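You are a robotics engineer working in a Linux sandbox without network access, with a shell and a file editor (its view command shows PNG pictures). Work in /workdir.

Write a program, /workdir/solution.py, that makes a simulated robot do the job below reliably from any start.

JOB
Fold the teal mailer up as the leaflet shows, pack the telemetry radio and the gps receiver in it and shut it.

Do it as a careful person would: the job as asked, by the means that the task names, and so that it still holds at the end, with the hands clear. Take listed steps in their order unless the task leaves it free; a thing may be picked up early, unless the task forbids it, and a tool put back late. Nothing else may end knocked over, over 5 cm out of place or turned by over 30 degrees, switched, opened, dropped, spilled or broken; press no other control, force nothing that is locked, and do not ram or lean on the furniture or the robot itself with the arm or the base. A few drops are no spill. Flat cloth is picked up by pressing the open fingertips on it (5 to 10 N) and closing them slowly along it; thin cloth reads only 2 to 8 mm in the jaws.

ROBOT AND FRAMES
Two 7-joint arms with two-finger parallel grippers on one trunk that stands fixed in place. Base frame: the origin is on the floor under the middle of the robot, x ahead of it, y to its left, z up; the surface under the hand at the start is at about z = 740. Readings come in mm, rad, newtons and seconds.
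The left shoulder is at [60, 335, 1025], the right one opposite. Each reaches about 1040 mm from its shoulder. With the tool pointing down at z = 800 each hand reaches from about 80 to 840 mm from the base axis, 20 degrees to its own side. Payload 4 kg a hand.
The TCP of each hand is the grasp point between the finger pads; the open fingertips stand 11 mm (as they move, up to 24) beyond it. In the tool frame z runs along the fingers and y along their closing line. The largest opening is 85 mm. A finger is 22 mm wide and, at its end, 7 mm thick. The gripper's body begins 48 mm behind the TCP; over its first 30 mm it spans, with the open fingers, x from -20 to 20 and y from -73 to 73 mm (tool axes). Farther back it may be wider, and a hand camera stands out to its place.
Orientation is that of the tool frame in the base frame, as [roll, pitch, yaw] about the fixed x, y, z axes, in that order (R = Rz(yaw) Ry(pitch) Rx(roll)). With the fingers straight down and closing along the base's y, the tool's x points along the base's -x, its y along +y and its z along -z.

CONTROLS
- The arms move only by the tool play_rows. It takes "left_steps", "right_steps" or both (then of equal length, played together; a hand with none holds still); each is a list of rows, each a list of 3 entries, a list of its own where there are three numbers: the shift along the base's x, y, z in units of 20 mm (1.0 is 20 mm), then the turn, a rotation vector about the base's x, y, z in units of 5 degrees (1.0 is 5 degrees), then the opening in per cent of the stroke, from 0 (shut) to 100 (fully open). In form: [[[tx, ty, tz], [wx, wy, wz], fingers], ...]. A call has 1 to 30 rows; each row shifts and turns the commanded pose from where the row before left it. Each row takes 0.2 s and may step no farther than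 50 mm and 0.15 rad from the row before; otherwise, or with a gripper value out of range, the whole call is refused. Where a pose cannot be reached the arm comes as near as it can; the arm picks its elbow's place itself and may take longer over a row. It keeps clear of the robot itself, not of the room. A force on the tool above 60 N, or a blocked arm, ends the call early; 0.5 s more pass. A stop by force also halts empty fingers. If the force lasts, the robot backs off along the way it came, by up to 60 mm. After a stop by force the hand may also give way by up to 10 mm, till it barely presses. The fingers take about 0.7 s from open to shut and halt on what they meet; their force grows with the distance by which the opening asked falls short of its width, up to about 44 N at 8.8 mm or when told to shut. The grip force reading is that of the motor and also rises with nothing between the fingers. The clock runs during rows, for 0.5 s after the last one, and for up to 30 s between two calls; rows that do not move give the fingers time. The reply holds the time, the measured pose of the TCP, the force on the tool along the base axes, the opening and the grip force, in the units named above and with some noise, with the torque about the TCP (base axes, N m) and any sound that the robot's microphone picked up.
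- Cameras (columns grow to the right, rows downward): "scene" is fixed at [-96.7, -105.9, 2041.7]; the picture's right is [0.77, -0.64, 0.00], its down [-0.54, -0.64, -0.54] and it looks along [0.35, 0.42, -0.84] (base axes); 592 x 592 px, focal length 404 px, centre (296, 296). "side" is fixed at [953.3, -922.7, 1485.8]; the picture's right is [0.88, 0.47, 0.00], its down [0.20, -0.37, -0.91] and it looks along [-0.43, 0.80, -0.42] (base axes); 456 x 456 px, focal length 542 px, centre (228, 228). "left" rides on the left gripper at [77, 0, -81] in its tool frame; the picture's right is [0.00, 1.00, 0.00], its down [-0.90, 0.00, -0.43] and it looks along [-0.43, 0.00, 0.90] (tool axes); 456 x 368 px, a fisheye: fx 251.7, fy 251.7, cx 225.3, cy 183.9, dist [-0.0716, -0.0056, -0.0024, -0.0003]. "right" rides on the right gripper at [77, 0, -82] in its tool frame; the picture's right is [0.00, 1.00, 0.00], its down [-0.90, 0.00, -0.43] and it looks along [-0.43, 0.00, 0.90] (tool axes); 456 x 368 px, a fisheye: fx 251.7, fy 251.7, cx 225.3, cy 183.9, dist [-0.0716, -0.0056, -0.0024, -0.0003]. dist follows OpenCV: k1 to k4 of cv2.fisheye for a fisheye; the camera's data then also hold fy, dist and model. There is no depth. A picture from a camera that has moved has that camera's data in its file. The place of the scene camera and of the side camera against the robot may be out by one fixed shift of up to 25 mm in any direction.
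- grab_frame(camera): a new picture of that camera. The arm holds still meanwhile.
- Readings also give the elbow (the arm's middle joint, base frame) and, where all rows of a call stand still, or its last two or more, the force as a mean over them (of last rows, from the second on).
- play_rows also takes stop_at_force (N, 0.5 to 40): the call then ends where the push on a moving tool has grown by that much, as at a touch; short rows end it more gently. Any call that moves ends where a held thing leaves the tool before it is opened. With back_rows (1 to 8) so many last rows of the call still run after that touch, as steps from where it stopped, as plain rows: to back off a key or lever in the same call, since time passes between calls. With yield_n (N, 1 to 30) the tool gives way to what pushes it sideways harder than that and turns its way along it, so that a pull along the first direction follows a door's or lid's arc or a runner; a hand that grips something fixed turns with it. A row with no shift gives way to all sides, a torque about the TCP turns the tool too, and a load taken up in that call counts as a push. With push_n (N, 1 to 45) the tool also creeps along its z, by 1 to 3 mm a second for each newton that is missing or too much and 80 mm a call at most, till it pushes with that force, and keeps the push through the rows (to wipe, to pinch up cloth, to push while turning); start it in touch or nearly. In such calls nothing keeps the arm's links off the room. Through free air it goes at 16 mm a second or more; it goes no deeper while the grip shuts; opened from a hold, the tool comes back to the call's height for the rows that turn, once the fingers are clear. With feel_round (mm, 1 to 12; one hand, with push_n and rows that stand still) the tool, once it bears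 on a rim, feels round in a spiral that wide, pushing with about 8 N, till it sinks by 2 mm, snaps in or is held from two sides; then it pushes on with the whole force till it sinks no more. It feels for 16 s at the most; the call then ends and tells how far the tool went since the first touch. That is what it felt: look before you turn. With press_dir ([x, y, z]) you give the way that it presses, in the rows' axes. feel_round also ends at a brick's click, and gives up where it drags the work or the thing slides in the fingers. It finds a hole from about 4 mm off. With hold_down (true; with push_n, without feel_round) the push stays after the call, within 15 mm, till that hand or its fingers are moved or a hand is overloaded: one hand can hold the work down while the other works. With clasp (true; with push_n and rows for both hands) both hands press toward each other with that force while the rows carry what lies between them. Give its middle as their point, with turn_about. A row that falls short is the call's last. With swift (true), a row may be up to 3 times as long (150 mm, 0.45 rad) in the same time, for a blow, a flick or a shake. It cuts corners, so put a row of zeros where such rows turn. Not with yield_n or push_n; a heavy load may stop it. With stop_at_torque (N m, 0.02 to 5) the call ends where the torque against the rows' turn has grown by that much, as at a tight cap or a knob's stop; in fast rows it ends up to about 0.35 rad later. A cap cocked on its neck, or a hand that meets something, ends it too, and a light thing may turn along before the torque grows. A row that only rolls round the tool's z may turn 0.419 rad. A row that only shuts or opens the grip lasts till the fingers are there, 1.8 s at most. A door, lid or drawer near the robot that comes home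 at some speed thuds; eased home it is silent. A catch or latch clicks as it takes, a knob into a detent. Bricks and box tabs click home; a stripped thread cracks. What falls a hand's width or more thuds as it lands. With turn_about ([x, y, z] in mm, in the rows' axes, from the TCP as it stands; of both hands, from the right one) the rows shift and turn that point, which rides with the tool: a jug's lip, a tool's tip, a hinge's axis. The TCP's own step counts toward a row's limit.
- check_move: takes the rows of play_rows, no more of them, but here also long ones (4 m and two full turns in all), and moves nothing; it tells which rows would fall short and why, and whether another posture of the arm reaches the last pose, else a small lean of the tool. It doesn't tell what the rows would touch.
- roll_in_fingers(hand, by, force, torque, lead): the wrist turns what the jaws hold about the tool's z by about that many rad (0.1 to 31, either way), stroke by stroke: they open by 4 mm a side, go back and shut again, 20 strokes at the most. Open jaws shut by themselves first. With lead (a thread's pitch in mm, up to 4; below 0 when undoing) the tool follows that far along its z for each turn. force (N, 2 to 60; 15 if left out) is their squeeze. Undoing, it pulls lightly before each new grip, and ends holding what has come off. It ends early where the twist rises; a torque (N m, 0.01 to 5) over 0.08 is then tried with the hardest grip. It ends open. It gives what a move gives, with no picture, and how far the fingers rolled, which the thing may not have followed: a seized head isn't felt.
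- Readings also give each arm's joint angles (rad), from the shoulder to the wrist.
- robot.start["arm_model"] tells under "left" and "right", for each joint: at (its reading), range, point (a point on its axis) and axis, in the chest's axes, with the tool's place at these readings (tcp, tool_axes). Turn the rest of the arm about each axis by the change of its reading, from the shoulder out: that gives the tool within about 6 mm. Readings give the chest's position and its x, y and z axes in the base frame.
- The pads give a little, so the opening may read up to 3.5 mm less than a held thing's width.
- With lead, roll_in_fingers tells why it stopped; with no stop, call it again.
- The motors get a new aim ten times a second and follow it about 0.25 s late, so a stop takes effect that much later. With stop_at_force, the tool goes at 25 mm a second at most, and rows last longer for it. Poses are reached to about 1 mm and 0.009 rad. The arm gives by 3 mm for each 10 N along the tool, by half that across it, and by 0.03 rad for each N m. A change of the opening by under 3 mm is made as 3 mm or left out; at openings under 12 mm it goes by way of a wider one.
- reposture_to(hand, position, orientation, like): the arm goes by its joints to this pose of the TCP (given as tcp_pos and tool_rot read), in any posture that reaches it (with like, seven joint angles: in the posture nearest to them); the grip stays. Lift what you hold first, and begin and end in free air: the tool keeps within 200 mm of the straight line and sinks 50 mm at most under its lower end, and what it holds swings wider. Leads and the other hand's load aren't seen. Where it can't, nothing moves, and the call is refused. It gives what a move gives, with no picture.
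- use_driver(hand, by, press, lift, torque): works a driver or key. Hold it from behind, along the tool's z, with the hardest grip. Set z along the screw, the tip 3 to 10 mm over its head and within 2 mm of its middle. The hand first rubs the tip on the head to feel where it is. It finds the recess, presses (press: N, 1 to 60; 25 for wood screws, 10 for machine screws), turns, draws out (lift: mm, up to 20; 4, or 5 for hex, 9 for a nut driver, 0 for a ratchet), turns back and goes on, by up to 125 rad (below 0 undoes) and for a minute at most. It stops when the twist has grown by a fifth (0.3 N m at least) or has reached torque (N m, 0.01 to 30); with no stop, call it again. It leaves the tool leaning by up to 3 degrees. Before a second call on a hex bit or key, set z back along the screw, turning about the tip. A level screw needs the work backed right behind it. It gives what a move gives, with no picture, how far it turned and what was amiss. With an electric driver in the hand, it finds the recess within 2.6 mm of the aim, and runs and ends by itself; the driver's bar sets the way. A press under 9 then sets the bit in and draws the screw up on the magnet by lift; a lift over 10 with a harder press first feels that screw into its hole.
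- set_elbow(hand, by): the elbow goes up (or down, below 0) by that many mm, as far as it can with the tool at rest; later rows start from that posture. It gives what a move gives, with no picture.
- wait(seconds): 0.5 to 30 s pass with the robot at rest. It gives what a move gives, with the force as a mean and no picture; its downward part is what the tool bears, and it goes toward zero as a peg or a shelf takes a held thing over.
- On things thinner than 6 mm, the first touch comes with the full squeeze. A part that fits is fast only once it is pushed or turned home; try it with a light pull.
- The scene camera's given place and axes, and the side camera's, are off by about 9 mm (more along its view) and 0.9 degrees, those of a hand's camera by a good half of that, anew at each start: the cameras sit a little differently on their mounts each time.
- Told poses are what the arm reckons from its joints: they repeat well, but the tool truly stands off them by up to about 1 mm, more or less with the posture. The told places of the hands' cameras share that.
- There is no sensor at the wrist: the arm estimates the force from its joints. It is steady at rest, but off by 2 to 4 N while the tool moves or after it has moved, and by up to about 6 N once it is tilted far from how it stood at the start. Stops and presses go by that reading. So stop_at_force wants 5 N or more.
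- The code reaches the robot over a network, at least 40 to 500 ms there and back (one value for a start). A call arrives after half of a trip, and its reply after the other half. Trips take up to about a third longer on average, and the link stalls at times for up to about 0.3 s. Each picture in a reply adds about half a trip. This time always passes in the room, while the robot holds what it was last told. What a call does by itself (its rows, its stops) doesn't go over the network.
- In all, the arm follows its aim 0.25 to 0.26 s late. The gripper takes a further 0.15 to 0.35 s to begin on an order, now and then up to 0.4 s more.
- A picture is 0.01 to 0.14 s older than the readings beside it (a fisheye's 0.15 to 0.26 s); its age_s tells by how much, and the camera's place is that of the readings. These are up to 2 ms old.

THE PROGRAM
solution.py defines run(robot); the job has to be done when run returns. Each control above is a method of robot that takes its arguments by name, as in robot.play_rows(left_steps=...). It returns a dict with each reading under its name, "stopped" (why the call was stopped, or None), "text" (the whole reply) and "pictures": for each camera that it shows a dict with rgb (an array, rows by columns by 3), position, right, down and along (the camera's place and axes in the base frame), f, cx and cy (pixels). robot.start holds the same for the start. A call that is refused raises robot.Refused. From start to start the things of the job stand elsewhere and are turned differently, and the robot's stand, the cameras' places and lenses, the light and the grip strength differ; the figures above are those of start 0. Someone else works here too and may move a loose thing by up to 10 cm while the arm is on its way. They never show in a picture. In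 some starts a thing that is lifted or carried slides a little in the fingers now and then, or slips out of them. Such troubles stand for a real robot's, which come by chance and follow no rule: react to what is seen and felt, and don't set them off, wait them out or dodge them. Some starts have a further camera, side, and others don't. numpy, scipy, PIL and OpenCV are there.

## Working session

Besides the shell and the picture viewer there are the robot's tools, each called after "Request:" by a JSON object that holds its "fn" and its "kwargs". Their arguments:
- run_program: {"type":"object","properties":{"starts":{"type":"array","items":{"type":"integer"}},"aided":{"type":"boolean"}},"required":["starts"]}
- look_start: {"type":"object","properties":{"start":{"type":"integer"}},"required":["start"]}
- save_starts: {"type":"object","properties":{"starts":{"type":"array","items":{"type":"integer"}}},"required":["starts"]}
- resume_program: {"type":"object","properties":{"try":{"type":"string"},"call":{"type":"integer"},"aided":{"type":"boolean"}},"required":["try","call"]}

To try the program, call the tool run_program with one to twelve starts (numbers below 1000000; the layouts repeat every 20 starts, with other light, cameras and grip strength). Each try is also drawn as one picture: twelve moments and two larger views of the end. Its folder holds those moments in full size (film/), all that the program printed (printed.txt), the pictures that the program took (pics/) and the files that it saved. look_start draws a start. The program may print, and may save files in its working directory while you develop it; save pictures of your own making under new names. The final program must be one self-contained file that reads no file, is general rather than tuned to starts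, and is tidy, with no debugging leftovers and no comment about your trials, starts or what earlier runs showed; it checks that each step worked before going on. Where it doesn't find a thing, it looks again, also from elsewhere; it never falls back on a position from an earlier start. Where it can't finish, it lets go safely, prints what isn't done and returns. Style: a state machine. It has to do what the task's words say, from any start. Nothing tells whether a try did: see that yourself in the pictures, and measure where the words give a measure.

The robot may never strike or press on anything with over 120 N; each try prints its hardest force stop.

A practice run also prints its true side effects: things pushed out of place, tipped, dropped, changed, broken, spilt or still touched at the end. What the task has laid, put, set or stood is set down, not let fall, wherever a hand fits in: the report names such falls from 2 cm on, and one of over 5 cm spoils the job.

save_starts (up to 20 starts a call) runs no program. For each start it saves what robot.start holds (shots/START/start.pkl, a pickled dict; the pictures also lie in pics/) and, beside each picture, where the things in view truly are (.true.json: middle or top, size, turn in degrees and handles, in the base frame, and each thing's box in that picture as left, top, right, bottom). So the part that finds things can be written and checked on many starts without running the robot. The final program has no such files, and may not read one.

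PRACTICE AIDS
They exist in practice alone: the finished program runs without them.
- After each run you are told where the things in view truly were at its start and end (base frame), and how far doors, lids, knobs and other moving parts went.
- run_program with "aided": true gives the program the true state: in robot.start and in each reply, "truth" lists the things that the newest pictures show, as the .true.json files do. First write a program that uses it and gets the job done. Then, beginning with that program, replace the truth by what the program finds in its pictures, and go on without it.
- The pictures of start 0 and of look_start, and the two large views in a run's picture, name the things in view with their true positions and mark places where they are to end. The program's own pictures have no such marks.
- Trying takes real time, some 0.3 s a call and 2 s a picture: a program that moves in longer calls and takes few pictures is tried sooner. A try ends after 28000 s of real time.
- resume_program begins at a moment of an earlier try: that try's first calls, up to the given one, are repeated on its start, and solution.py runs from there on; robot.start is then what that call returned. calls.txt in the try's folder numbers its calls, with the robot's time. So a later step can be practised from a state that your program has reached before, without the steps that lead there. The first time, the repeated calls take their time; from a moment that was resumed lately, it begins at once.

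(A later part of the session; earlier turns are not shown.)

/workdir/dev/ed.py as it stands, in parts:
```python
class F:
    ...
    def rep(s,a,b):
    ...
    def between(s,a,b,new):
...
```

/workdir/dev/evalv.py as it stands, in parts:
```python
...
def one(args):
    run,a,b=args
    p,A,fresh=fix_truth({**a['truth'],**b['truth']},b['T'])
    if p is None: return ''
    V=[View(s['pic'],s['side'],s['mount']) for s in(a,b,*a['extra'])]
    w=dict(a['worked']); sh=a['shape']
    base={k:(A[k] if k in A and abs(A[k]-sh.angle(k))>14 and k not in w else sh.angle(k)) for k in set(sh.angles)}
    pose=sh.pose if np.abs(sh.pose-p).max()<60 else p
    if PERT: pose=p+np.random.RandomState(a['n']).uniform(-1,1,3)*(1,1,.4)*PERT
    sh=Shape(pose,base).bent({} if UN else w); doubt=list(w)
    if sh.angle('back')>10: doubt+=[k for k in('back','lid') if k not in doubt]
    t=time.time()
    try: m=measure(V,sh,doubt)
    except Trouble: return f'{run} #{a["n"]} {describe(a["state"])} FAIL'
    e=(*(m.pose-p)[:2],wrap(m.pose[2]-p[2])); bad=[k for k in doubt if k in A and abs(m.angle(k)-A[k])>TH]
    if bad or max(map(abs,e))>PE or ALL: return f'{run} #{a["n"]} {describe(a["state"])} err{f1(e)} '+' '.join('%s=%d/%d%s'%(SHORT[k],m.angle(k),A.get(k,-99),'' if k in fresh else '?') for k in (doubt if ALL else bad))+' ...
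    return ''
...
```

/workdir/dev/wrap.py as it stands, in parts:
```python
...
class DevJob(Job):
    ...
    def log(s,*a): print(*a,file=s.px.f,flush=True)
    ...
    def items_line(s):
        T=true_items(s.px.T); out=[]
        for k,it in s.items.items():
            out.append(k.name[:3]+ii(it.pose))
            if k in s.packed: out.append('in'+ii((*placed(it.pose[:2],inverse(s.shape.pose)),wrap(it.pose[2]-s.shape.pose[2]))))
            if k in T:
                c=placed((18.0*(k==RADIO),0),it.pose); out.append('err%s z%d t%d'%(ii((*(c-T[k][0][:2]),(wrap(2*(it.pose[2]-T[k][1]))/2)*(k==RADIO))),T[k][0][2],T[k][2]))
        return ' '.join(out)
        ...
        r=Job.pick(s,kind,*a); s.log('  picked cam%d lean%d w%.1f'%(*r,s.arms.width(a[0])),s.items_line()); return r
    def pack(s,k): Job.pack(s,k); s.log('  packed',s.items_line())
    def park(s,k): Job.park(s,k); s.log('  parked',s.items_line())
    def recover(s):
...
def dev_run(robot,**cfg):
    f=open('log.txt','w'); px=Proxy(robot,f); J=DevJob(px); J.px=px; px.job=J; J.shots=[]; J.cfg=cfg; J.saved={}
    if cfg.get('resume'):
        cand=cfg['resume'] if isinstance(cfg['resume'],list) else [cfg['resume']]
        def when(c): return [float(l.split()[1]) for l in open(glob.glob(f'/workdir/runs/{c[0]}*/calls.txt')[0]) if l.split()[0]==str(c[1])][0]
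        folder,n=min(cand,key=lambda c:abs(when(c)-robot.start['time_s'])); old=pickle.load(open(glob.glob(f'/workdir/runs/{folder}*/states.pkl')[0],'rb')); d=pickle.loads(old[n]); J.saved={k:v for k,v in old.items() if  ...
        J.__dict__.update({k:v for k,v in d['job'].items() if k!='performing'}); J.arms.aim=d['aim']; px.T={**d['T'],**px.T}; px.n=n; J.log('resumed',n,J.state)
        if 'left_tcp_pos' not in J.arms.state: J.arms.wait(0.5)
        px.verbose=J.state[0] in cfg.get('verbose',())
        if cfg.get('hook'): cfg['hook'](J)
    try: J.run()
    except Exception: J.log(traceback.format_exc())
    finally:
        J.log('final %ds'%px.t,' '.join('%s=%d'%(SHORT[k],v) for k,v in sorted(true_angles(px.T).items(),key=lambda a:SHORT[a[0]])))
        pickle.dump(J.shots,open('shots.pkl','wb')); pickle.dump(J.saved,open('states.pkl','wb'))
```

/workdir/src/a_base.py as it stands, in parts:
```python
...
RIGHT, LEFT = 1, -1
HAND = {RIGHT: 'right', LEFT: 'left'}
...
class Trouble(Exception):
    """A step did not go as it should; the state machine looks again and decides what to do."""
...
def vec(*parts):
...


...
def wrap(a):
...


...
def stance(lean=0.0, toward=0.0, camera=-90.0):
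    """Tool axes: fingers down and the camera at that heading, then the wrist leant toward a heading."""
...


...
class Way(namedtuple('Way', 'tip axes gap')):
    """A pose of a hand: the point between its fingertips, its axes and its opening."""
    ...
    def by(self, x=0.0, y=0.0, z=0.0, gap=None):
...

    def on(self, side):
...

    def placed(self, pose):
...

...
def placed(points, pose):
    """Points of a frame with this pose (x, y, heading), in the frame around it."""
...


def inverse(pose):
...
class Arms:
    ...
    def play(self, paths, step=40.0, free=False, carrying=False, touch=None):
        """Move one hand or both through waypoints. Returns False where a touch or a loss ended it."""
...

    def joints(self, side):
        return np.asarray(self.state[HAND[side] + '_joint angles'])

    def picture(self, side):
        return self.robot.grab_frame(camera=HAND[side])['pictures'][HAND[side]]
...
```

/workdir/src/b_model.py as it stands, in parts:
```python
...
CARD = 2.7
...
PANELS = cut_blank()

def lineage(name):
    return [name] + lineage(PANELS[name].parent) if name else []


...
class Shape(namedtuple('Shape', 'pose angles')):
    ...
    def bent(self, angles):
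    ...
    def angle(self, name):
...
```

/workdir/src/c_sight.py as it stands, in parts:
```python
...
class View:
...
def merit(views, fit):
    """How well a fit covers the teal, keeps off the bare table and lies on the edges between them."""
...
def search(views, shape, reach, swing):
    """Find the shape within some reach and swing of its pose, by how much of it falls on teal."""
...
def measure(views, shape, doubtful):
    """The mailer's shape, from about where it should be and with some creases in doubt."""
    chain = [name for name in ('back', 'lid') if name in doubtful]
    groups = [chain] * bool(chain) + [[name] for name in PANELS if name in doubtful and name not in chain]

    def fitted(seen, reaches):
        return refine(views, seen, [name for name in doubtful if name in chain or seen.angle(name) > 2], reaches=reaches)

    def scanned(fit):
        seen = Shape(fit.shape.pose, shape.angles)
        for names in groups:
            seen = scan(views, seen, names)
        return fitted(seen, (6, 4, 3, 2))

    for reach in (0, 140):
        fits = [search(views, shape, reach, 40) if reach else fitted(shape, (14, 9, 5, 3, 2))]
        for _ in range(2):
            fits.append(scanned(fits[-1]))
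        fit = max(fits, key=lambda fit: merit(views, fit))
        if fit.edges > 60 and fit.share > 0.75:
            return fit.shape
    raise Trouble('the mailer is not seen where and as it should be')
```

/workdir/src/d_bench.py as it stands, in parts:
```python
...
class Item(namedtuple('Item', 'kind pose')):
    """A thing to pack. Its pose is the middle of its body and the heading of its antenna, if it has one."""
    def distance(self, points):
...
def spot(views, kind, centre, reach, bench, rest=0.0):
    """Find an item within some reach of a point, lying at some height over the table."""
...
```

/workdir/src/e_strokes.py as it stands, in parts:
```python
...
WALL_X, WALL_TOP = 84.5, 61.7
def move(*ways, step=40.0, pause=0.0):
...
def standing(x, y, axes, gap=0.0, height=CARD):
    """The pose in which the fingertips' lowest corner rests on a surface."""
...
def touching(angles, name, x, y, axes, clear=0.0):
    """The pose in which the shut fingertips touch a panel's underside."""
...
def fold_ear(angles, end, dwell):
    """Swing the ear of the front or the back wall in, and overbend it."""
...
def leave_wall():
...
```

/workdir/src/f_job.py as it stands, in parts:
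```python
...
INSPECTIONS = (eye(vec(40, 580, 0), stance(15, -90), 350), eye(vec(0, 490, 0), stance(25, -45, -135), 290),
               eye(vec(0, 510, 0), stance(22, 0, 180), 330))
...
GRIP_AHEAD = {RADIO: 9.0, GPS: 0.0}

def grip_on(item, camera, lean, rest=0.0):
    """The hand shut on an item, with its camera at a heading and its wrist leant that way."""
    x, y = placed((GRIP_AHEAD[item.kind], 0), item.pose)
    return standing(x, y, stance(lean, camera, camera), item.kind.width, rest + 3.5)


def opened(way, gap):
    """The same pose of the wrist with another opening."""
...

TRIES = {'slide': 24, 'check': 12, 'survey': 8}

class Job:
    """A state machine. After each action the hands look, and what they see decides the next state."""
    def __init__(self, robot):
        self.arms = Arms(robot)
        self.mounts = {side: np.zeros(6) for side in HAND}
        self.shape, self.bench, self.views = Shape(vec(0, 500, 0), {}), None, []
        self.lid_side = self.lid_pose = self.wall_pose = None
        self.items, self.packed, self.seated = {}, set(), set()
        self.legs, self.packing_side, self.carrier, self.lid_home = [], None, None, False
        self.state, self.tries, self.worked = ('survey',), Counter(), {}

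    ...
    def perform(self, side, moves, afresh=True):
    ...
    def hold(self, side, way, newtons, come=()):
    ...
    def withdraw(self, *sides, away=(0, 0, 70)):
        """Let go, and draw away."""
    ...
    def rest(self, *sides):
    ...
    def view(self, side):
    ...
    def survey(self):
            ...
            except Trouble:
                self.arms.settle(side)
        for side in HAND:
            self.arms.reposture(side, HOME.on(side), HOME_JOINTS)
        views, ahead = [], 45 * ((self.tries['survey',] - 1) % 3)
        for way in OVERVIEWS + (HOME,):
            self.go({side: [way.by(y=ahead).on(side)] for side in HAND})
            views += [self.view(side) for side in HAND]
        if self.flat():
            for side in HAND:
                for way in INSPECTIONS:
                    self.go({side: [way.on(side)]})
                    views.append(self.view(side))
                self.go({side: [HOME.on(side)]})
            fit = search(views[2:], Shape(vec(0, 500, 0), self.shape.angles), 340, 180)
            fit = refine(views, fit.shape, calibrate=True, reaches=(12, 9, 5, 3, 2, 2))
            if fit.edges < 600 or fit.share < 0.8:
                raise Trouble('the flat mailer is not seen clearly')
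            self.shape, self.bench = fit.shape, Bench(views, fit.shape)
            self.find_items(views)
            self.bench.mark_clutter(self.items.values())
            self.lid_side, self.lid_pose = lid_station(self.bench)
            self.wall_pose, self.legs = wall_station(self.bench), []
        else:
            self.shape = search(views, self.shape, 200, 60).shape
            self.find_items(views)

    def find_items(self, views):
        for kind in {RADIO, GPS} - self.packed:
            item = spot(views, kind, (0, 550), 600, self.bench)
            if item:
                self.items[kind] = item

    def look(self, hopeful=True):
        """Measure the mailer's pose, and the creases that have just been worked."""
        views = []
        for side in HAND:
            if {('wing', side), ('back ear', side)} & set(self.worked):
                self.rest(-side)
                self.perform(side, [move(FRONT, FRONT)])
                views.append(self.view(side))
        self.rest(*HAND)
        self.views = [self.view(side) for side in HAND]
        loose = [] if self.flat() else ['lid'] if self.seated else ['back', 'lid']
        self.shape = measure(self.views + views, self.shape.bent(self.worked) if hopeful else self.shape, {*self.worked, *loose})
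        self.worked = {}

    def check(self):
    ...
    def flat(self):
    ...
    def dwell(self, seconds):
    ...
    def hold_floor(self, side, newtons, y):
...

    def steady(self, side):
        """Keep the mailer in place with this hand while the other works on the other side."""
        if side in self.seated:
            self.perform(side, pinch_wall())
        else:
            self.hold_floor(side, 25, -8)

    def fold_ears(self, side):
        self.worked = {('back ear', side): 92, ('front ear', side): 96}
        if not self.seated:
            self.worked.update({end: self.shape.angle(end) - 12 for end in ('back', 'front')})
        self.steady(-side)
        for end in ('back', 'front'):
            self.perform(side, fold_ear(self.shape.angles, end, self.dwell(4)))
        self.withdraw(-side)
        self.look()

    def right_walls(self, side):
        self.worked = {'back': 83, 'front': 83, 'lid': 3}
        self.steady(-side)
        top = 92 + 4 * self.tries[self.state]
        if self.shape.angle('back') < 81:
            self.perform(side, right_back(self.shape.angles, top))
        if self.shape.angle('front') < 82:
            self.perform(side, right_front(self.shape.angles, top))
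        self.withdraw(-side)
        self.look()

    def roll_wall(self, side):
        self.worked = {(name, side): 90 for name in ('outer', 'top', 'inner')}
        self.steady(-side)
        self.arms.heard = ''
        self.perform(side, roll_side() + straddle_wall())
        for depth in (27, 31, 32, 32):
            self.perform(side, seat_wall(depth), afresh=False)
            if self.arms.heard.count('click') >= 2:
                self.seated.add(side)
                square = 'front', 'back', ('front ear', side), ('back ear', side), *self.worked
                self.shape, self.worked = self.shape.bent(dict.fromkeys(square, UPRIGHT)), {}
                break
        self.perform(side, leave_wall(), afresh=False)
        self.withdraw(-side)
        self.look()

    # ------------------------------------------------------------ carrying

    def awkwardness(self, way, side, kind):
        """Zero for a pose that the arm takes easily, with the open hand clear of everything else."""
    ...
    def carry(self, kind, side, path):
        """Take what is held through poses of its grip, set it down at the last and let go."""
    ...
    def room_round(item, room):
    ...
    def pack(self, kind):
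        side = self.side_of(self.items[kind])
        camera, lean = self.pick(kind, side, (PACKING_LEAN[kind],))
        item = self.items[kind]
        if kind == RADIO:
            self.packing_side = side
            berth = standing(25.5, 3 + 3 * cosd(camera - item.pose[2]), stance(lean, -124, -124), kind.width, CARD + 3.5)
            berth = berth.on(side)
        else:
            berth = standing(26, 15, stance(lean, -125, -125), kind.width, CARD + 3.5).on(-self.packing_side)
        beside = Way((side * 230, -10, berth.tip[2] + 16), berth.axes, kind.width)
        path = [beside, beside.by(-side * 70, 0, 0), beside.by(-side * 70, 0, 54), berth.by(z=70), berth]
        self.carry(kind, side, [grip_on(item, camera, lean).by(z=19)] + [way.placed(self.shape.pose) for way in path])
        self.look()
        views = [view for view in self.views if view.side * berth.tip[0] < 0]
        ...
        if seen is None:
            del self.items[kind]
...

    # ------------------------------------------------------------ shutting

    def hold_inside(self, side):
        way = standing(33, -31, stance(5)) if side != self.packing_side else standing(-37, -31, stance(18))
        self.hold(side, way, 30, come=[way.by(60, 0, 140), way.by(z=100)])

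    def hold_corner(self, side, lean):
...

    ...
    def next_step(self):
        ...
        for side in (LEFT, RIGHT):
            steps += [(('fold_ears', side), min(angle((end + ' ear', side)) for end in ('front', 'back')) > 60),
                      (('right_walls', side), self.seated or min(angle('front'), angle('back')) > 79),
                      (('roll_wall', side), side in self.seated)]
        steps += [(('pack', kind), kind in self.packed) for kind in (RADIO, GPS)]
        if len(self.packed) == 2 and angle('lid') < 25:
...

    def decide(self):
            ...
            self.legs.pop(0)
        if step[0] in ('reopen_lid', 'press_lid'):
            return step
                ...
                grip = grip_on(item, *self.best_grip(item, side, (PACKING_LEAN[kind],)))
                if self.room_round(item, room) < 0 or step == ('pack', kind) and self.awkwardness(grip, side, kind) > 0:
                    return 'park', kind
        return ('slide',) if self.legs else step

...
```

```bash
cd /workdir; cp -r src v/src_051; python3 - <<'X'
import sys; sys.path.insert(0,'dev'); from ed import F
with F('src/c_sight.py') as f:
    f.between("    for reach in (0, 140):","    raise Trouble('the mailer is not seen","""    fits = []
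    for reach, share in ((0, 0.75), (140, 0.55)):
        fits.append(search(views, shape, reach, 40) if reach else fitted(shape, (14, 9, 5, 3, 2)))
        for _ in range(2):
            fits.append(scanned(fits[-1]))
        fit = max(fits, key=lambda fit: merit(views, fit))
        if fit.edges > 60 and fit.share > share:
            return fit.shape
""")
with F('src/f_job.py') as f:
    f.rep("TRIES = {'slide': 24, 'check': 12, 'survey': 8}","TRIES = {'slide': 24, 'check': 12, 'survey': 8, 'bend_front': 8}")
    f.rep("""        if self.flat():
            for side in HAND:
                for way in INSPECTIONS:""","""        if self.flat() and not self.worked:
            for side in HAND:
                for way in INSPECTIONS:""")
    f.rep("""            self.shape = search(views, self.shape, 200, 60).shape
            self.find_items(views)
""","""            self.shape = search(views, self.shape, 200, 60).shape
            self.find_items(views)
            self.check()
""")
    f.rep("""        loose = [] if self.flat() else ['lid'] if self.seated else ['back', 'lid']
        self.shape = measure(self.views + views, self.shape.bent(self.worked) if hopeful else self.shape, {*self.worked, *loose})
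        self.worked = {}
""","""        expected = self.shape.bent(self.worked) if hopeful else self.shape
        self.shape = measure(self.views + views, expected, {*self.worked, *self.loose()})
        self.worked = {}

    def loose(self):
        \"\"\"The folded creases that nothing holds yet.\"\"\"
        ears = [(end + ' ear', side) for side in HAND if side not in self.seated for end in ('back', 'front')]
        walls = [] if self.flat() else ['lid'] if self.seated else ['back', 'lid']
        return walls + [ear for ear in ears if self.shape.angle(ear) > 30]
""")
    f.rep("""    def steady(self, side):""","""    def steady(self, side, newtons=25):""")
    f.rep("self.hold_floor(side, 25, -8)","self.hold_floor(side, newtons, -8)")
    f.between("    def fold_ears(self, side):","    def right_walls(","""    def fold_ears(self, side):
        ends = [end for end in ('back', 'front') if self.shape.angle((end + ' ear', side)) <= 60]
        self.worked = {(end + ' ear', side): 94 for end in ends}
        if not self.seated:
            self.worked.update({end: self.shape.angle(end) - 12 for end in ends})
        self.steady(-side, 38)
        for end in ends:
            self.perform(side, fold_ear(self.shape.angles, end, self.dwell(4)))
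        self.withdraw(-side)
        self.look()

""")
    f.rep("""                if self.room_round(item, room) < 0 or step == ('pack', kind) and self.awkwardness(grip, side, kind) > 0:
""","""                in_the_way = self.room_round(item, room) < -10 * self.tries['park', kind]
                if in_the_way or step == ('pack', kind) and self.awkwardness(grip, side, kind) > 0:
""")
with F('dev/evalv.py') as f:
    f.rep("and k not in w else","and k not in w and not os.environ.get('RAW') else")
    f.rep("    t=time.time()\n","    doubt+=[k for k in PANELS if 'ear' in k[0] and k not in doubt and sh.angle(k)>30 and sh.angle(('outer',k[1]))<60]\n    t=time.time()\n")
X
cat dev/ed.py; RAW=1 python3 dev/evalv.py 044 051
```

```text
class F:
    def __init__(s,name): s.p='/workdir/'+name; s.s=open(s.p).read()
    def __enter__(s): return s
    def __exit__(s,*a):
        if not a[0]: open(s.p,'w').write(s.s)
    def rep(s,a,b):
        assert s.s.count(a)==1,(s.s.count(a),a); s.s=s.s.replace(a,b)
    def between(s,a,b,new):
        i=s.s.index(a); j=s.s.index(b,i) if b else len(s.s); s.s=s.s[:i]+new+s.s[j:]
044_start10 #228 right walls left err(0.1,-0.4,0.2) LBE=99/93 1.6s
044_start10 #237 slide err(0.3,0.3,-0.0) LBE=99/93 1.4s
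044_start10 #282 fold ears right err(-0.1,-0.2,-0.2) LID=9/1 2.2s
044_start10 #303 roll wall right err(-0.4,0.5,0.0) LID=7/0 1.3s
044_start10 #316 pack telemetry radio err(-0.3,0.7,0.1) LID=6/0 1.3s
044_start10 #329 pack gps receiver err(-0.5,0.2,0.0) LID=8/0 1.3s
044_start11 #159 bend inner left err(-0.2,0.9,0.0) LID=8/2 1.4s
044_start11 #183 fold ears left err(-0.2,0.5,0.0) LID=9/2 2.2s
044_start11 #257 fold ears right err(0.7,1.2,-0.1) B=81/88 LID=15/3 2.0s
044_start13 #205 slide err(0.2,-0.2,0.0) LBE=99/93 1.5s
044_start13 #294 roll wall right err(0.5,-0.1,0.3) LID=7/1 1.3s
044_start13 #455 slide err(0.3,-21.3,0.0) B=67/91? LID=73/53? 1.1s
044_start13 #465 slide err(0.2,-19.4,-0.1) B=69/91? LID=71/53? 1.1s
044_start13 #485 slide err(0.8,-31.1,-0.2) B=56/91? LID=83/53? 1.2s
044_start4 #295 roll wall right err(0.7,0.7,0.0) LID=7/0 1.3s
044_start6 #150 bend front err(0.5,0.7,0.1) LID=10/4 1.4s
044_start6 #166 raise front err(0.6,0.6,0.1) LID=10/4 1.4s
044_start6 #180 bend inner right err(0.6,0.6,0.1) LID=10/4 1.4s
044_start6 #218 fold ears left err(1.0,0.5,-0.0) LID=11/4 2.3s
044_start6 #231 park telemetry radio err(1.2,0.6,0.0) LID=11/4 1.5s
044_start6 #240 slide err(1.1,0.9,0.1) LID=10/4 1.5s
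044_start6 #250 slide err(0.7,0.7,0.1) LID=10/4 1.5s
044_start6 #297 roll wall left err(1.2,-0.1,0.0) LID=11/5 1.3s
044_start6 #318 fold ears right err(0.3,0.7,-0.0) LID=14/4 2.1s
051_start116 #190 fold ears left err(0.3,-0.2,0.0) LFE=95/14 2.0s
051_start116 #256 roll wall left err(0.7,0.2,0.1) LO=9/0? LT=-4/3 LI=8/25 1.4s
051_start116 #289 roll wall left err(-0.1,0.0,0.0) LO=7/0? LT=-4/3 LI=13/26 1.4s
051_start116 #322 roll wall left err(0.6,-0.1,0.1) LO=6/0? LT=-4/3 LI=17/27 1.5s
051_start116 #355 roll wall left err(1.0,0.2,0.0) LO=8/0? LT=-4/3 LI=11/27 1.5s
051_start116 #388 roll wall left err(0.6,-0.0,0.0) LT=-4/4 1.5s
051_start117 #442 check err(-0.3,0.4,0.3) B=113/91? 1.9s
440 looks
```

```bash
cd /workdir; grep -H -B2 -A0 'slipped' runs/*/log.txt | grep -v TROUBLE | cut -c1-190; echo; grep -h '  packed' runs/04[4-9]*/log.txt runs/051*/log.txt | grep -oE '(tel|gps)\([^)]*\) in\([^)]*\) err\([^)]*\) z[0-9]+ t[0-9]+' | awk '{print substr($1,1,3),$2,$4,$5}' | sort -u | tr '\n' ';'
```

```text
runs/040_start7/log.txt-  picked cam-135 lean19 w50.6 gps(414,496,0) err(2,1,0) z8 t0 tel(-31,525,-59) in(-31,11,-52) err(0,-1,3) z11 t0
runs/040_start7/log.txt-    #379 r(253,-3,24) F(0,1,2) w40.6  stopped in row 9 (right hand): the held thing left the tool
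--
runs/044_start2/log.txt-  picked cam1 lean12 w31.9 tel(-440,535,2) err(-2,0,0) z8 t0 gps(211,804,0) err(-1,-3,0) z8 t0
runs/044_start2/log.txt-    #288 l(-160,-9,73) F(0,2,2) w22.3  stopped in row 14 (left hand): the held thing left the tool
--
runs/044_start4/log.txt-  picked cam-135 lean19 w51.4 gps(312,715,0) err(2,2,0) z8 t0 tel(-31,529,-57) in(-30,14,-53) err(2,1,3) z11 t0
runs/044_start4/log.txt-    #316 r(261,88,25) F(2,1,-1) w41.6  stopped in row 7 (right hand): the held thing left the tool

gps in(24,14,5) z11 t0;gps in(24,17,-9) z11 t0;gps in(25,16,2) z11 t0;gps in(25,16,4) z11 t0;gps in(26,16,3) z11 t0;gps in(26,16,4) z11 t0;gps in(26,16,5) z11 t0;gps in(26,17,4) z11 t0;gps in(27,13,4) z11 t0;gps in(27,14,3) z11 t0;gps in(27,15,4) z11 t0;gps in(27,15,8) z11 t0;gps in(27,16,4) z11 t0;gps in(27,17,3) z11 t0;gps in(27,17,5) z11 t0;gps in(29,19,8) z11 t0;tel in(-19,-10,126) z11 t0;tel in(-19,-7,124) z11 t0;tel in(-19,-9,127) z11 t0;tel in(-20,-10,126) z11 t0;tel in(-20,-7,125) z11 t0;tel in(-20,-8,125) z11 t0;tel in(-20,-8,126) z11 t0;tel in(-20,-9,125) z11 t0;tel in(-21,-10,125) z11 t0;tel in(-28,10,-52) z11 t0;tel in(-29,12,-53) z11 t0;tel in(-29,9,-51) z11 t0;tel in(-30,10,-54) z11 t0;tel in(-30,11,-52) z11 t0;tel in(-30,11,-54) z11 t0;tel in(-30,12,-52) z11 t0;tel in(-30,13,-53) z11 t0;tel in(-30,14,-53) z11 t0;tel in(-30,15,-53) z11 t0;tel in(-30,7,-51) z11 t0;tel in(-31,13,-51) z11 t0;tel in(-31,7,-51) z11 t0;tel in(-32,12,-52) z11 t0;
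```

```bash
cd /workdir; python3 - <<'X'
import sys; sys.path.insert(0,'dev'); from ed import F
with F('src/f_job.py') as f:
    f.rep('''def grip_on(item, camera, lean, rest=0.0):
    """The hand shut on an item, with its camera at a heading and its wrist leant that way."""
    x, y = placed((GRIP_AHEAD[item.kind], 0), item.pose)
    return standing(x, y, stance(lean, camera, camera), item.kind.width, rest + 3.5)
''','''def grip_point(item):
    return placed((GRIP_AHEAD[item.kind], 0), item.pose)


def grip_on(item, camera, lean):
    """The hand shut on an item, with its camera at a heading and its wrist leant that way."""
    return standing(*grip_point(item), stance(lean, camera, camera), item.kind.width, 3.5)
''')
    f.rep("self.items, self.packed, self.seated = {}, set(), set()","self.items, self.berths, self.packed, self.seated = {}, {}, {}, set()")
    f.rep("for kind in {RADIO, GPS} - self.packed:","for kind in {RADIO, GPS} - set(self.packed):")
    f.between("        beside = Way((side * 230","    # ------------------------------------------------------------ shutting",'''        self.berths[kind] = berth
        beside = Way((side * 230, -10, berth.tip[2] + 16), berth.axes, kind.width)
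        path = [beside, beside.by(-side * 70, 0, 0), beside.by(-side * 70, 0, 54), berth.by(z=70), berth]
        self.carry(kind, side, [grip_on(item, camera, lean).by(z=19)] + [way.placed(self.shape.pose) for way in path])
        self.check_packing(kind)

    def stow(self, kind):
        """Drag an item that lies astray in the mailer to its berth, by its top."""
        start, end = np.clip(grip_point(self.within(kind)), (-62, -36), (62, 34)), self.berths[kind].tip[:2]
        side = RIGHT if start[0] + end[0] > 0 else LEFT
        top = standing(side * start[0], start[1], stance(20, -60), height=CARD + ITEM_HEIGHT)
        self.hold_corner(-side, 42)
        self.perform(side, [move(Way((150, -40, 160), top.axes), top.by(z=70))])
        self.arms.play({side: [top.by(z=-8).on(side).placed(self.shape.pose)]}, touch=10)
        pressing, shift = self.arms.aim[side].by(z=-3), placed(end - start, (0, 0, self.shape.pose[2]))
        self.arms.play({side: [pressing, pressing.by(*1.1 * shift)]}, step=5)
        self.withdraw(side)
        self.rest(side)
        self.withdraw(-side)
        self.check_packing(kind)

    def within(self, kind):
        """An item as it lies in the mailer's frame, or None if it has not been put in."""
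        pose = self.items[kind].pose
        x, y = placed(pose[:2], inverse(self.shape.pose))
        if kind in self.berths and abs(x) < WALL_X and abs(y) < 54:
            return Item(kind, vec(x, y, pose[2] - self.shape.pose[2]))
        return None

    def check_packing(self, kind):
        self.look()
        berth = self.berths[kind].tip[:2]
        views = [view for view in self.views if view.side * berth[0] < 0]
        seen = spot(views, kind, self.shape.pose, 90, self.bench, CARD + 3)
        if seen is None:
            del self.items[kind]
            raise Trouble(f'the {kind.name} is not seen in the mailer')
        self.items[kind] = seen
        inside = self.within(kind)
        if inside and np.linalg.norm(grip_point(inside) - berth) < 11 + 5 * self.tries['stow', kind] ** 2:
            self.packed[kind] = inside

''')
    f.rep('''        self.hold(side, way, 30, come=[way.by(60, 0, 140), way.by(z=100)])
''','''        if min(item.distance(way.on(side).tip[:2]) for item in self.packed.values()) > 7:
            self.hold(side, way, 30, come=[way.by(60, 0, 140), way.by(z=100)])
        else:
            self.hold_corner(side, 22)
''')
    f.rep("steps += [(('pack', kind), kind in self.packed) for kind in (RADIO, GPS)]","steps += [(('stow' if self.within(kind) else 'pack', kind), kind in self.packed) for kind in (RADIO, GPS)]")
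    f.rep("if step[0] in ('reopen_lid', 'press_lid'):","if step[0] in ('stow', 'reopen_lid', 'press_lid'):")
    f.rep('''        self.perform(side, leave_wall(), afresh=False)
        self.withdraw(-side)
        self.look()
''','''        self.perform(side, leave_wall(), afresh=False)
        self.withdraw(-side)
        self.look()
        if self.shape.angle(('outer', side)) < 25 and self.tries[self.state] % 2 == 0:
            self.shape = self.shape.bent(dict.fromkeys(ears(side), 0.0))
''')
    f.rep('''    def roll_wall(self, side):
''','''    def roll_wall(self, side):
        """Roll a side wall over the ears till both tabs click. If it stays flat, the ears are folded anew."""
''')
    f.rep("square = 'front', 'back', ('front ear', side), ('back ear', side), *self.worked","square = 'front', 'back', *ears(side), *self.worked")
    f.rep('''        ears = [(end + ' ear', side) for side in HAND if side not in self.seated for end in ('back', 'front')]
        walls = [] if self.flat() else ['lid'] if self.seated else ['back', 'lid']
        return walls + [ear for ear in ears if self.shape.angle(ear) > 30]
''','''        walls = [] if self.flat() else ['lid'] if self.seated else ['back', 'lid']
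        return walls + [ear for side in set(HAND) - self.seated for ear in ears(side) if self.shape.angle(ear) > 30]
''')
    f.rep('''        ends = [end for end in ('back', 'front') if self.shape.angle((end + ' ear', side)) <= 60]
        self.worked = {(end + ' ear', side): 94 for end in ends}
''','''        self.worked = {ear: 94 for ear in ears(side) if self.shape.angle(ear) <= 60}
        ends = [PANELS[ear].parent for ear in self.worked]
''')
    f.rep("min(angle((end + ' ear', side)) for end in ('front', 'back')) > 60","min(map(angle, ears(side))) > 60")
    f.rep('''    def hold_inside(self, side):
''','''    def hold_inside(self, side):
        """Hold the mailer down by the free corner of its floor, or by a wall if an item lies there."""
''')
with F('src/b_model.py') as f:
    f.rep('''def lineage(name):''','''def ears(side):
    return ('back ear', side), ('front ear', side)


def lineage(name):''')
with F('src/a_base.py') as f:
    f.rep('''    def joints(self, side):
        return np.asarray(self.state[HAND[side] + '_joint angles'])

''','')
with F('dev/wrap.py') as f:
    f.rep("    def pack(s,k): Job.pack(s,k); s.log('  packed',s.items_line())\n","    def check_packing(s,k): Job.check_packing(s,k); s.log('  packed' if k in s.packed else '  astray',s.items_line())\n")
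    f.rep("if k in s.packed: out.append","if k in s.berths: out.append")
    f.rep("J.arms.aim=d['aim'];","J.packed=J.packed or {}; J.arms.aim=d['aim'];")
X
grep -n "joints(" dev/*.py src/*.py | head; cat build.py; grep -E '^#.* (pack|fold first)' runs/051_start{102,111,114,115,118}/log.txt; cat dev/h1.py
```

```text
import re,sys,glob
parts=[re.sub(r'^from \w+ import \*\n','\n\n',open(p).read()) for p in sorted(glob.glob('/workdir/src/?_*.py'))]
open(sys.argv[1] if len(sys.argv)>1 else '/workdir/solution.py','w').write(''.join(parts))
runs/051_start102/log.txt:#284 629s pack telemetry radio 
runs/051_start102/log.txt:#297 653s pack gps receiver 
runs/051_start102/log.txt:#312 681s fold first wing 
runs/051_start111/log.txt:#286 697s pack telemetry radio 
runs/051_start111/log.txt:#299 724s pack gps receiver 
runs/051_start111/log.txt:#312 751s fold first wing 
runs/051_start114/log.txt:#286 593s pack telemetry radio 
runs/051_start114/log.txt:#299 615s pack gps receiver 
runs/051_start114/log.txt:#312 638s fold first wing 
runs/051_start115/log.txt:#294 688s pack telemetry radio 
runs/051_start115/log.txt:#307 714s pack gps receiver 
runs/051_start115/log.txt:#320 740s fold first wing 
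runs/051_start118/log.txt:#292 597s pack telemetry radio 
runs/051_start118/log.txt:#305 620s pack gps receiver 
runs/051_start118/log.txt:#318 643s fold first wing 
def hook(J):
    if J.state==('raise_front',): J.state=('bend_front',); J.px.verbose=True
```

```bash
cd /workdir; cat > dev/h2.py <<'X'
from wrap import *
def hook(J,shares=None):
    todo={RADIO:0.22,GPS:0.2} if J.px.n!=292 else {RADIO:0.34,GPS:0.33}
    def carry(J,kind,side,path):
        if kind in todo and J.state[0]=='pack':
            share=todo.pop(kind); a,b=path[-3],path[-2]
            at=Way(b.tip+share*(a.tip-b.tip),b.axes,kind.width)
            J.arms.play({side:[opened(w,kind.width-10) for w in path[:-2]+[at]]},step=25,carrying=True)
            J.arms.play({side:[opened(at,kind.width+10)]*3})
            del J.items[kind]; raise Trouble('test slip')
        Job.carry(J,kind,side,path)
    type(J).carry=carry
X
./dv "verbose=('fold_ears','stow'),resume=[('051_start116',167),('051_start102',284),('051_start118',292)],stop=('right_walls','roll_wall'),hook=__import__('h2').hook"
```

```text
(no output)
```

Request:
{"fn": "resume_program", "kwargs": {"try": "051_start116", "call": 167, "aided": true}}

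```text
start 116: the program ran to its end; ended at 395 s after 24 calls; force stops 0; side effects: none; picture: runs/053_start116/film.png
truly, at the start (base frame, mm): teal mailer middle [566.0, -51.0, 741.0], turned -152.0 degrees; telemetry radio middle [714.0, 232.0, 748.0], turned 149.0 degrees; teal mailer inside top [568.0, -55.0, 743.0], turned -152.0 degrees; gps receiver middle [458.0, -308.0, 748.0], turned -27.0 degrees; teal mailer right back ear middle [510.0, -175.0, 741.0], turned to 0.0 degrees (shut 90.0, open 0.0); teal mailer right lid wing middle [558.0, -244.0, 741.0], turned to 0.0 degrees (shut 90.0, open 0.0); teal mailer front wall middle [527.0, 22.0, 741.0], turned to 0.0 degrees (shut 90.0, open 0.0); teal mailer left front ear middle [623.0, 73.0, 741.0], turned to -0.0 degrees (shut 90.0, open 0.0); teal mailer right outer wall middle [462.0, -107.0, 741.0], turned to -0.0 degrees (shut 90.0, open 0.0); teal mailer right wall top middle [434.0, -123.0, 741.0], turned to 0.0 degrees (shut 90.0, open 0.0); teal mailer right inner wall middle [405.0, -138.0, 741.0], turned to 0.0 degrees (shut 90.0, open 0.0); teal mailer back wall middle [606.0, -125.0, 741.0], turned to -0.0 degrees (shut 90.0, open 0.0); teal mailer lid middle [645.0, -197.0, 741.0], turned to -0.0 degrees (shut 90.0, open 0.0); teal mailer right front ear middle [432.0, -31.0, 741.0], turned to -0.0 degrees (shut 90.0, open 0.0); teal mailer left outer wall middle [670.0, 5.0, 741.0], turned to -0.0 degrees (shut 90.0, open 0.0); teal mailer tuck flap middle [682.0, -265.0, 741.0], turned to -0.0 degrees (shut 90.0, open 0.0)
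truly, at the end (base frame, mm): teal mailer middle [523.0, 1.0, 741.0], turned -95.0 degrees; telemetry radio middle [714.0, 232.0, 748.0], turned 149.0 degrees; teal mailer inside top [527.0, 1.0, 743.0], turned -95.0 degrees; gps receiver middle [458.0, -308.0, 748.0], turned -27.0 degrees; teal mailer right lid wing middle [607.0, -106.0, 846.0], turned to 0.2 degrees (shut 90.0, open 0.0); teal mailer left lid wing middle [625.0, 90.0, 846.0], turned to 0.1 degrees (shut 90.0, open 0.0); teal mailer tuck flap middle [634.0, -9.0, 921.0], turned to 18.7 degrees (shut 90.0, open 0.0); teal mailer left inner wall middle [540.0, 182.0, 752.0], turned to 20.1 degrees (shut 90.0, open 0.0); teal mailer right inner wall middle [506.0, -180.0, 751.0], turned to 19.5 degrees (shut 90.0, open 0.0); teal mailer right back ear middle [578.0, -113.0, 767.0], turned to -4.2 degrees (shut 90.0, open 0.0); teal mailer left back ear middle [573.0, 81.0, 777.0], turned to 92.5 degrees (shut 90.0, open 0.0); teal mailer left front ear middle [490.0, 86.0, 776.0], turned to 98.7 degrees (shut 90.0, open 0.0); teal mailer left wall top middle [537.0, 151.0, 742.0], turned to 0.1 degrees (shut 90.0, open 0.0); teal mailer right wall top middle [508.0, -149.0, 742.0], turned to 0.0 degrees (shut 90.0, open 0.0); teal mailer lid middle [616.0, -8.0, 846.0], turned to 2.7 degrees (shut 90.0, open 0.0); teal mailer right front ear middle [447.0, -101.0, 767.0], turned to -7.0 degrees (shut 90.0, open 0.0)
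truly, parts that move: teal mailer right back ear turns from 90 (shut) to 0 (open) degrees: 0 at the start, -4.2 to 0 on the way, -4.2 at the end; teal mailer right lid wing turns from 90 (shut) to 0 (open) degrees: 0 at the start, 0 to 0.2 on the way, 0.2 at the end; teal mailer front wall turns from 90 (shut) to 0 (open) degrees: 0 at the start, 0 to 83.8 on the way, 71.6 at the end; teal mailer left front ear turns from 90 (shut) to 0 (open) degrees: -0 at the start, -7 to 170.9 on the way, 98.7 at the end; teal mailer right outer wall turns from 90 (shut) to 0 (open) degrees: -0 at the start, -0 to -0 on the way, 0 at the end; teal mailer right wall top turns from 90 (shut) to 0 (open) degrees: 0 at the start, 0 to 0 on the way, 0 at the end; teal mailer right inner wall turns from 90 (shut) to 0 (open) degrees: 0 at the start, 0 to 19.5 on the way, 19.5 at the end; teal mailer back wall turns from 90 (shut) to 0 (open) degrees: -0 at the start, -0 to 76.7 on the way, 67.8 at the end
The mailer is folded, packed and shut.
```

Request:
{"fn": "resume_program", "kwargs": {"try": "051_start102", "call": 284, "aided": true}}

```text
start 102: the program ran to its end; ended at 970 s after 168 calls; force stops 0; side effects: telemetry radio was let fall 5 cm into its place; picture: runs/054_start102/film.png
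truly, at the start (base frame, mm): teal mailer middle [584.0, 25.0, 741.0], turned -62.0 degrees; telemetry radio middle [368.0, 195.0, 748.0], turned -73.0 degrees; teal mailer inside top [587.0, 27.0, 743.0], turned -62.0 degrees; gps receiver middle [807.0, -212.0, 748.0], turned 103.0 degrees; teal mailer left inner wall middle [497.0, 186.0, 741.0], turned to 0.0 degrees (shut 90.0, open 0.0); teal mailer left back ear middle [604.0, 160.0, 741.0], turned to 0.0 degrees (shut 90.0, open 0.0); teal mailer left wall top middle [512.0, 158.0, 741.0], turned to 0.0 degrees (shut 90.0, open 0.0); teal mailer left lid wing middle [683.0, 191.0, 741.0], turned to 0.0 degrees (shut 90.0, open 0.0); teal mailer left outer wall middle [527.0, 129.0, 741.0], turned to -0.0 degrees (shut 90.0, open 0.0); leaflet middle [821.0, 349.0, 873.0], turned -42.0 degrees; teal mailer right front ear middle [563.0, -110.0, 741.0], turned to -0.0 degrees (shut 90.0, open 0.0); teal mailer left front ear middle [460.0, 82.0, 741.0], turned to -0.0 degrees (shut 90.0, open 0.0); teal mailer back wall middle [657.0, 65.0, 741.0], turned to -0.0 degrees (shut 90.0, open 0.0); teal mailer lid middle [729.0, 104.0, 741.0], turned to -0.0 degrees (shut 90.0, open 0.0); teal mailer right inner wall middle [671.0, -136.0, 741.0], turned to 0.0 degrees (shut 90.0, open 0.0); teal mailer right wall top middle [655.0, -108.0, 741.0], turned to 0.0 degrees (shut 90.0, open 0.0)
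truly, at the end (base frame, mm): teal mailer middle [508.0, 113.0, 741.0], turned -76.0 degrees; telemetry radio middle [499.0, 138.0, 759.0], turned -133.0 degrees; teal mailer inside top [512.0, 114.0, 743.0], turned -76.0 degrees; gps receiver middle [529.0, 90.0, 751.0], turned 114.0 degrees; teal mailer right wall top middle [529.0, 31.0, 801.0], turned to 88.5 degrees (shut 90.0, open 0.0); teal mailer left wall top middle [487.0, 196.0, 801.0], turned to 90.0 degrees (shut 90.0, open 0.0); teal mailer right outer wall middle [530.0, 27.0, 771.0], turned to 89.5 degrees (shut 90.0, open 0.0); teal mailer left outer wall middle [486.0, 199.0, 771.0], turned to 89.5 degrees (shut 90.0, open 0.0); teal mailer left back ear middle [516.0, 203.0, 769.0], turned to 89.5 degrees (shut 90.0, open 0.0); teal mailer right inner wall middle [528.0, 34.0, 772.0], turned to 90.8 degrees (shut 90.0, open 0.0); teal mailer right lid wing middle [527.0, 44.0, 777.0], turned to 103.3 degrees (shut 90.0, open 0.0); teal mailer right back ear middle [558.0, 38.0, 769.0], turned to 89.5 degrees (shut 90.0, open 0.0); teal mailer left lid wing middle [491.0, 184.0, 777.0], turned to 100.8 degrees (shut 90.0, open 0.0); teal mailer left inner wall middle [488.0, 192.0, 772.0], turned to 89.3 degrees (shut 90.0, open 0.0); teal mailer right front ear middle [499.0, 23.0, 770.0], turned to 89.5 degrees (shut 90.0, open 0.0); teal mailer left front ear middle [457.0, 188.0, 770.0], turned to 89.6 degrees (shut 90.0, open 0.0)
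truly, parts that move: teal mailer left inner wall turns from 90 (shut) to 0 (open) degrees: 0 at the start, 0 to 130.2 on the way, 89.3 at the end; teal mailer left back ear turns from 90 (shut) to 0 (open) degrees: 0 at the start, -19.4 to 163 on the way, 89.5 at the end; teal mailer left wall top turns from 90 (shut) to 0 (open) degrees: 0 at the start, 0 to 93.9 on the way, 90 at the end; teal mailer left lid wing turns from 90 (shut) to 0 (open) degrees: 0 at the start, 0 to 172 on the way, 100.8 at the end; teal mailer left outer wall turns from 90 (shut) to 0 (open) degrees: -0 at the start, -0 to 91.3 on the way, 89.5 at the end; teal mailer right front ear turns from 90 (shut) to 0 (open) degrees: -0 at the start, -18.5 to 165.4 on the way, 89.5 at the end; teal mailer left front ear turns from 90 (shut) to 0 (open) degrees: -0 at the start, -18.5 to 172 on the way, 89.6 at the end; teal mailer back wall turns from 90 (shut) to 0 (open) degrees: -0 at the start, -0 to 144.9 on the way, 91.1 at the end
pack telemetry radio: test slip
pack gps receiver: test slip
The mailer is folded, packed and shut.
```

```bash
cd /workdir; cut -c1-200 runs/053_start116/log.txt; cut -c1-200 runs/054_start102/log.txt
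```

```text
resumed 167 ('fold_ears', -1)
    #168 r(56,-9,66) F(0,0,-1) w0.0 RBE=-4 F=83 LFE=-7 RI=19 B=76 LID=2 RFE=-7 T=18 LI=20 LBE=-4 |0,0,0
    #173 l(-180,91,64) F(-2,-2,-2) w0.0  |0,0,0
    #174 l(-120,81,15) F(-1,-2,-2) w0.0  |0,0,0
    #175 l(-53,43,25) F(0,-3,-1) w0.0 B=68 LBE=160 |0,0,0
    #176  |0,0,0
    #177 l(-113,36,27) F(1,-2,-2) w0.0 LBE=92 |0,0,0
    #178 l(-173,16,96) F(0,0,-2) w0.0  |0,0,0
    #179 l(-138,-88,102) F(1,0,-3) w0.0  |0,0,0
    #180 l(-117,-79,21) F(1,0,-1) w0.0  |0,0,0
    #181 l(-57,-37,25) F(-2,0,-1) w0.0 F=71 LFE=170 |0,5,-3
    #182  |0,5,-3
    #183 l(-113,-35,25) F(1,-1,-3) w0.0 LFE=98 |0,5,-3
    #184 l(-142,-45,105) F(1,-1,-3) w0.0  |0,5,-3
    #187 l(-191,-28,256) F(1,-2,-2) w85.0  |1,4,-3
  look pose(-0.7,523.0,-5.3) err(0.5,0.4,0.0) F=71/71? B=67/67 LFE=100/98 LBE=96/92 cpu1.9
#191 394s right walls left 
final 394s B=67 F=71 LBE=92 LFE=98 LI=20 LID=2 LO=0 LT=0 LW=0 RBE=-4 RFE=-7 RI=19 RO=0 RT=0 RW=0 T=18
resumed 284 ('pack', Kind(name='telemetry radio', width=32.0, back=29.5, front=65.5))
  picked cam1 lean12 w31.9 tel(-426,520,1) err(-4,0,0) z8 t0 gps(205,795,0) err(-7,-12,0) z8 t0
  TROUBLE Trouble('test slip')
  look pose(-95.1,503.2,8.6) err(-0.9,0.8,-0.2)  cpu0.4
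#297 652s survey 
  look pose(-95.7,502.9,8.7) err(-1.4,0.5,-0.1)  cpu0.4
  survey pose(-95.7,502.9,8.7) err(-1.4,0.5,-0.1)  gps(211,808,0) err(-1,1,0) z8 t0 tel(-145,521,-55) in(-46,25,-64) err(4,5,1) z19 t90 lid -1 (-180,400,0) wall (-90,495,12)
#313 676s stow telemetry radio 
    #314 r(88,-31,130) F(2,0,-1) w0.0 LI=89 LBE=89 LT=90 LO=89 RFE=89 LFE=89 B=89 RI=90 RT=88 T=19 F=89 RO=89 RBE=89 RW=-7 |1,-1,0
    #319 l(-43,17,93) F(0,-1,1) w0.0  |1,0,0
    #320 r(89,-32,68) F(2,-2,3) w0.0 l(-43,17,38) F(0,-1,2) w0.0  |1,0,0 stopped in row 2 (left hand): touch
  look pose(-95.8,504.2,8.9) err(-1.1,1.0,-0.1)  cpu0.4
  packed gps(211,808,0) err(-1,1,0) z8 t0 tel(-137,507,-46) in(-40,9,-55) err(-5,1,10) z19 t90
#328 714s pack gps receiver 
  picked cam-120 lean19 w50.4 gps(210,807,0) err(-2,0,0) z8 t0 tel(-137,507,-46) in(-40,9,-55) err(-5,1,10) z19 t90
    #335 r(271,76,25) F(1,1,-2) w42.3  stopped in row 10 (right hand): the held thing left the tool
  TROUBLE Trouble('test slip')
  look pose(-110.0,506.1,15.4) err(-1.1,1.0,0.2)  cpu0.4
#341 738s survey 
  look pose(-109.9,506.2,15.2) err(-1.0,1.1,0.1)  cpu0.3
  survey pose(-109.9,506.2,15.2) err(-1.0,1.1,0.1)  tel(-137,507,-46) in(-26,7,-61) err(6,1,4) z19 t90 gps(180,691,0) in(328,103,-15) err(0,0,0) z8 t0 lid -1 (-180,400,0) wall (-90,495,12)
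#357 761s pack gps receiver 
  picked cam-120 lean19 w50.4 tel(-137,507,-46) in(-26,7,-61) err(6,1,4) z19 t90 gps(179,692,0) in(328,103,-15) err(-1,1,0) z8 t0
  look pose(-110.0,506.0,15.2) err(-1.1,0.9,0.1)  cpu0.3
  packed tel(-137,507,-46) in(-26,8,-61) err(6,1,4) z19 t90 gps(-90,529,0) in(25,16,-15) err(-2,1,0) z11 t0
#370 787s fold first wing 
  look pose(-110.7,507.1,15.0) err(-1.3,1.2,0.0) LW=102/101 cpu0.6
#389 829s fold wing and tuck 
  look pose(-113.9,507.7,14.9) err(-1.6,0.8,0.2) T=54/53 RW=99/103 cpu0.7
#420 895s shut lid 
  look pose(-114.1,507.5,14.3) err(-0.8,-0.5,-0.0) LID=85/86? T=89/93? cpu0.4
#438 935s press lid 
  look pose(-114.0,507.8,14.3) err(-0.7,-0.2,-0.0) LID=90/87? cpu0.4
#445 952s press lid 
  look pose(-114.2,507.9,14.3) err(-0.9,-0.1,-0.0) LID=90/91? cpu0.4
#452 969s END 
final 969s B=91 F=89 LBE=89 LFE=89 LI=89 LID=91 LO=89 LT=90 LW=100 RBE=89 RFE=89 RI=90 RO=89 RT=88 RW=103 T=88
```

```bash
cd /workdir; python3 - <<'X'
import sys; sys.path.insert(0,'dev'); from ed import F
with F('src/e_strokes.py') as f:
    f.between("def fold_ear(","    start, last = face(0, 10), face(60)",'''def fold_ear(angles, end, dwell):
    """Swing the ear of the front or the back wall in, and overbend it. A low push keeps the wall from tipping in."""
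    name = end + ' ear', RIGHT

    def face(angle, clear=0.0):
        share = np.clip((angle - 40) / 60, 0, 1)
        if end == 'front':
            x, y, axes = 121 - 4 * share, np.interp(angle, (10, 100), (-64, -76)), stance(18 - 10 * share, 80 * share - 80)
        else:
            x, y, axes = 120, 73, stance(np.interp(angle, (50, 100), (50, 38)), 10 - angle / 3)
        return touching({**angles, name: angle}, name, x, y, axes, clear)

''')
X
./dv "verbose=('fold_ears','stow'),split={'fold_ears':1},resume=[('051_start116',167),('051_start118',292)],stop=('right_walls','roll_wall'),hook=__import__('h2').hook"
```

```text
(no output)
```

Request:
{"fn": "resume_program", "kwargs": {"try": "051_start116", "call": 167, "aided": true}}

```text
start 116: the program ran to its end; ended at 415 s after 53 calls; force stops 0; side effects: none; picture: runs/055_start116/film.png
truly, at the start (base frame, mm): teal mailer middle [566.0, -51.0, 741.0], turned -152.0 degrees; telemetry radio middle [714.0, 232.0, 748.0], turned 149.0 degrees; teal mailer inside top [568.0, -55.0, 743.0], turned -152.0 degrees; gps receiver middle [458.0, -308.0, 748.0], turned -27.0 degrees; teal mailer right back ear middle [510.0, -175.0, 741.0], turned to 0.0 degrees (shut 90.0, open 0.0); teal mailer right lid wing middle [558.0, -244.0, 741.0], turned to 0.0 degrees (shut 90.0, open 0.0); teal mailer front wall middle [527.0, 22.0, 741.0], turned to 0.0 degrees (shut 90.0, open 0.0); teal mailer left front ear middle [623.0, 73.0, 741.0], turned to -0.0 degrees (shut 90.0, open 0.0); teal mailer right outer wall middle [462.0, -107.0, 741.0], turned to -0.0 degrees (shut 90.0, open 0.0); teal mailer right wall top middle [434.0, -123.0, 741.0], turned to 0.0 degrees (shut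 90.0, open 0.0); teal mailer right inner wall middle [405.0, -138.0, 741.0], turned to 0.0 degrees (shut 90.0, open 0.0); teal mailer back wall middle [606.0, -125.0, 741.0], turned to -0.0 degrees (shut 90.0, open 0.0); teal mailer lid middle [645.0, -197.0, 741.0], turned to -0.0 degrees (shut 90.0, open 0.0); teal mailer right front ear middle [432.0, -31.0, 741.0], turned to -0.0 degrees (shut 90.0, open 0.0); teal mailer left outer wall middle [670.0, 5.0, 741.0], turned to -0.0 degrees (shut 90.0, open 0.0); teal mailer tuck flap middle [682.0, -265.0, 741.0], turned to -0.0 degrees (shut 90.0, open 0.0)
truly, at the end (base frame, mm): teal mailer middle [519.0, 2.0, 741.0], turned -93.0 degrees; telemetry radio middle [714.0, 232.0, 748.0], turned 149.0 degrees; teal mailer inside top [523.0, 2.0, 743.0], turned -93.0 degrees; gps receiver middle [458.0, -308.0, 748.0], turned -27.0 degrees; teal mailer right lid wing middle [610.0, -101.0, 845.0], turned to 0.2 degrees (shut 90.0, open 0.0); teal mailer left lid wing middle [620.0, 96.0, 845.0], turned to 0.1 degrees (shut 90.0, open 0.0); teal mailer tuck flap middle [634.0, -4.0, 920.0], turned to 18.7 degrees (shut 90.0, open 0.0); teal mailer right inner wall middle [510.0, -179.0, 751.0], turned to 19.5 degrees (shut 90.0, open 0.0); teal mailer left inner wall middle [529.0, 184.0, 751.0], turned to 20.1 degrees (shut 90.0, open 0.0); teal mailer left back ear middle [567.0, 84.0, 777.0], turned to 93.1 degrees (shut 90.0, open 0.0); teal mailer right back ear middle [580.0, -109.0, 767.0], turned to -4.2 degrees (shut 90.0, open 0.0); teal mailer right wall top middle [512.0, -148.0, 742.0], turned to 0.0 degrees (shut 90.0, open 0.0); teal mailer left front ear middle [485.0, 88.0, 775.0], turned to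 93.9 degrees (shut 90.0, open 0.0); teal mailer left wall top middle [527.0, 153.0, 742.0], turned to -0.0 degrees (shut 90.0, open 0.0); teal mailer right front ear middle [449.0, -103.0, 768.0], turned to -7.0 degrees (shut 90.0, open 0.0); teal mailer lid middle [615.0, -3.0, 845.0], turned to 2.7 degrees (shut 90.0, open 0.0)
truly, parts that move: teal mailer right back ear turns from 90 (shut) to 0 (open) degrees: 0 at the start, -4.2 to 0 on the way, -4.2 at the end; teal mailer right lid wing turns from 90 (shut) to 0 (open) degrees: 0 at the start, 0 to 0.2 on the way, 0.2 at the end; teal mailer front wall turns from 90 (shut) to 0 (open) degrees: 0 at the start, 0 to 86.2 on the way, 73.6 at the end; teal mailer left front ear turns from 90 (shut) to 0 (open) degrees: -0 at the start, -7 to 162.7 on the way, 93.9 at the end; teal mailer right outer wall turns from 90 (shut) to 0 (open) degrees: -0 at the start, -0 to -0 on the way, 0 at the end; teal mailer right wall top turns from 90 (shut) to 0 (open) degrees: 0 at the start, 0 to 0 on the way, 0 at the end; teal mailer right inner wall turns from 90 (shut) to 0 (open) degrees: 0 at the start, 0 to 19.5 on the way, 19.5 at the end; teal mailer back wall turns from 90 (shut) to 0 (open) degrees: -0 at the start, -0 to 88.4 on the way, 66.8 at the end
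The mailer is folded, packed and shut.
```

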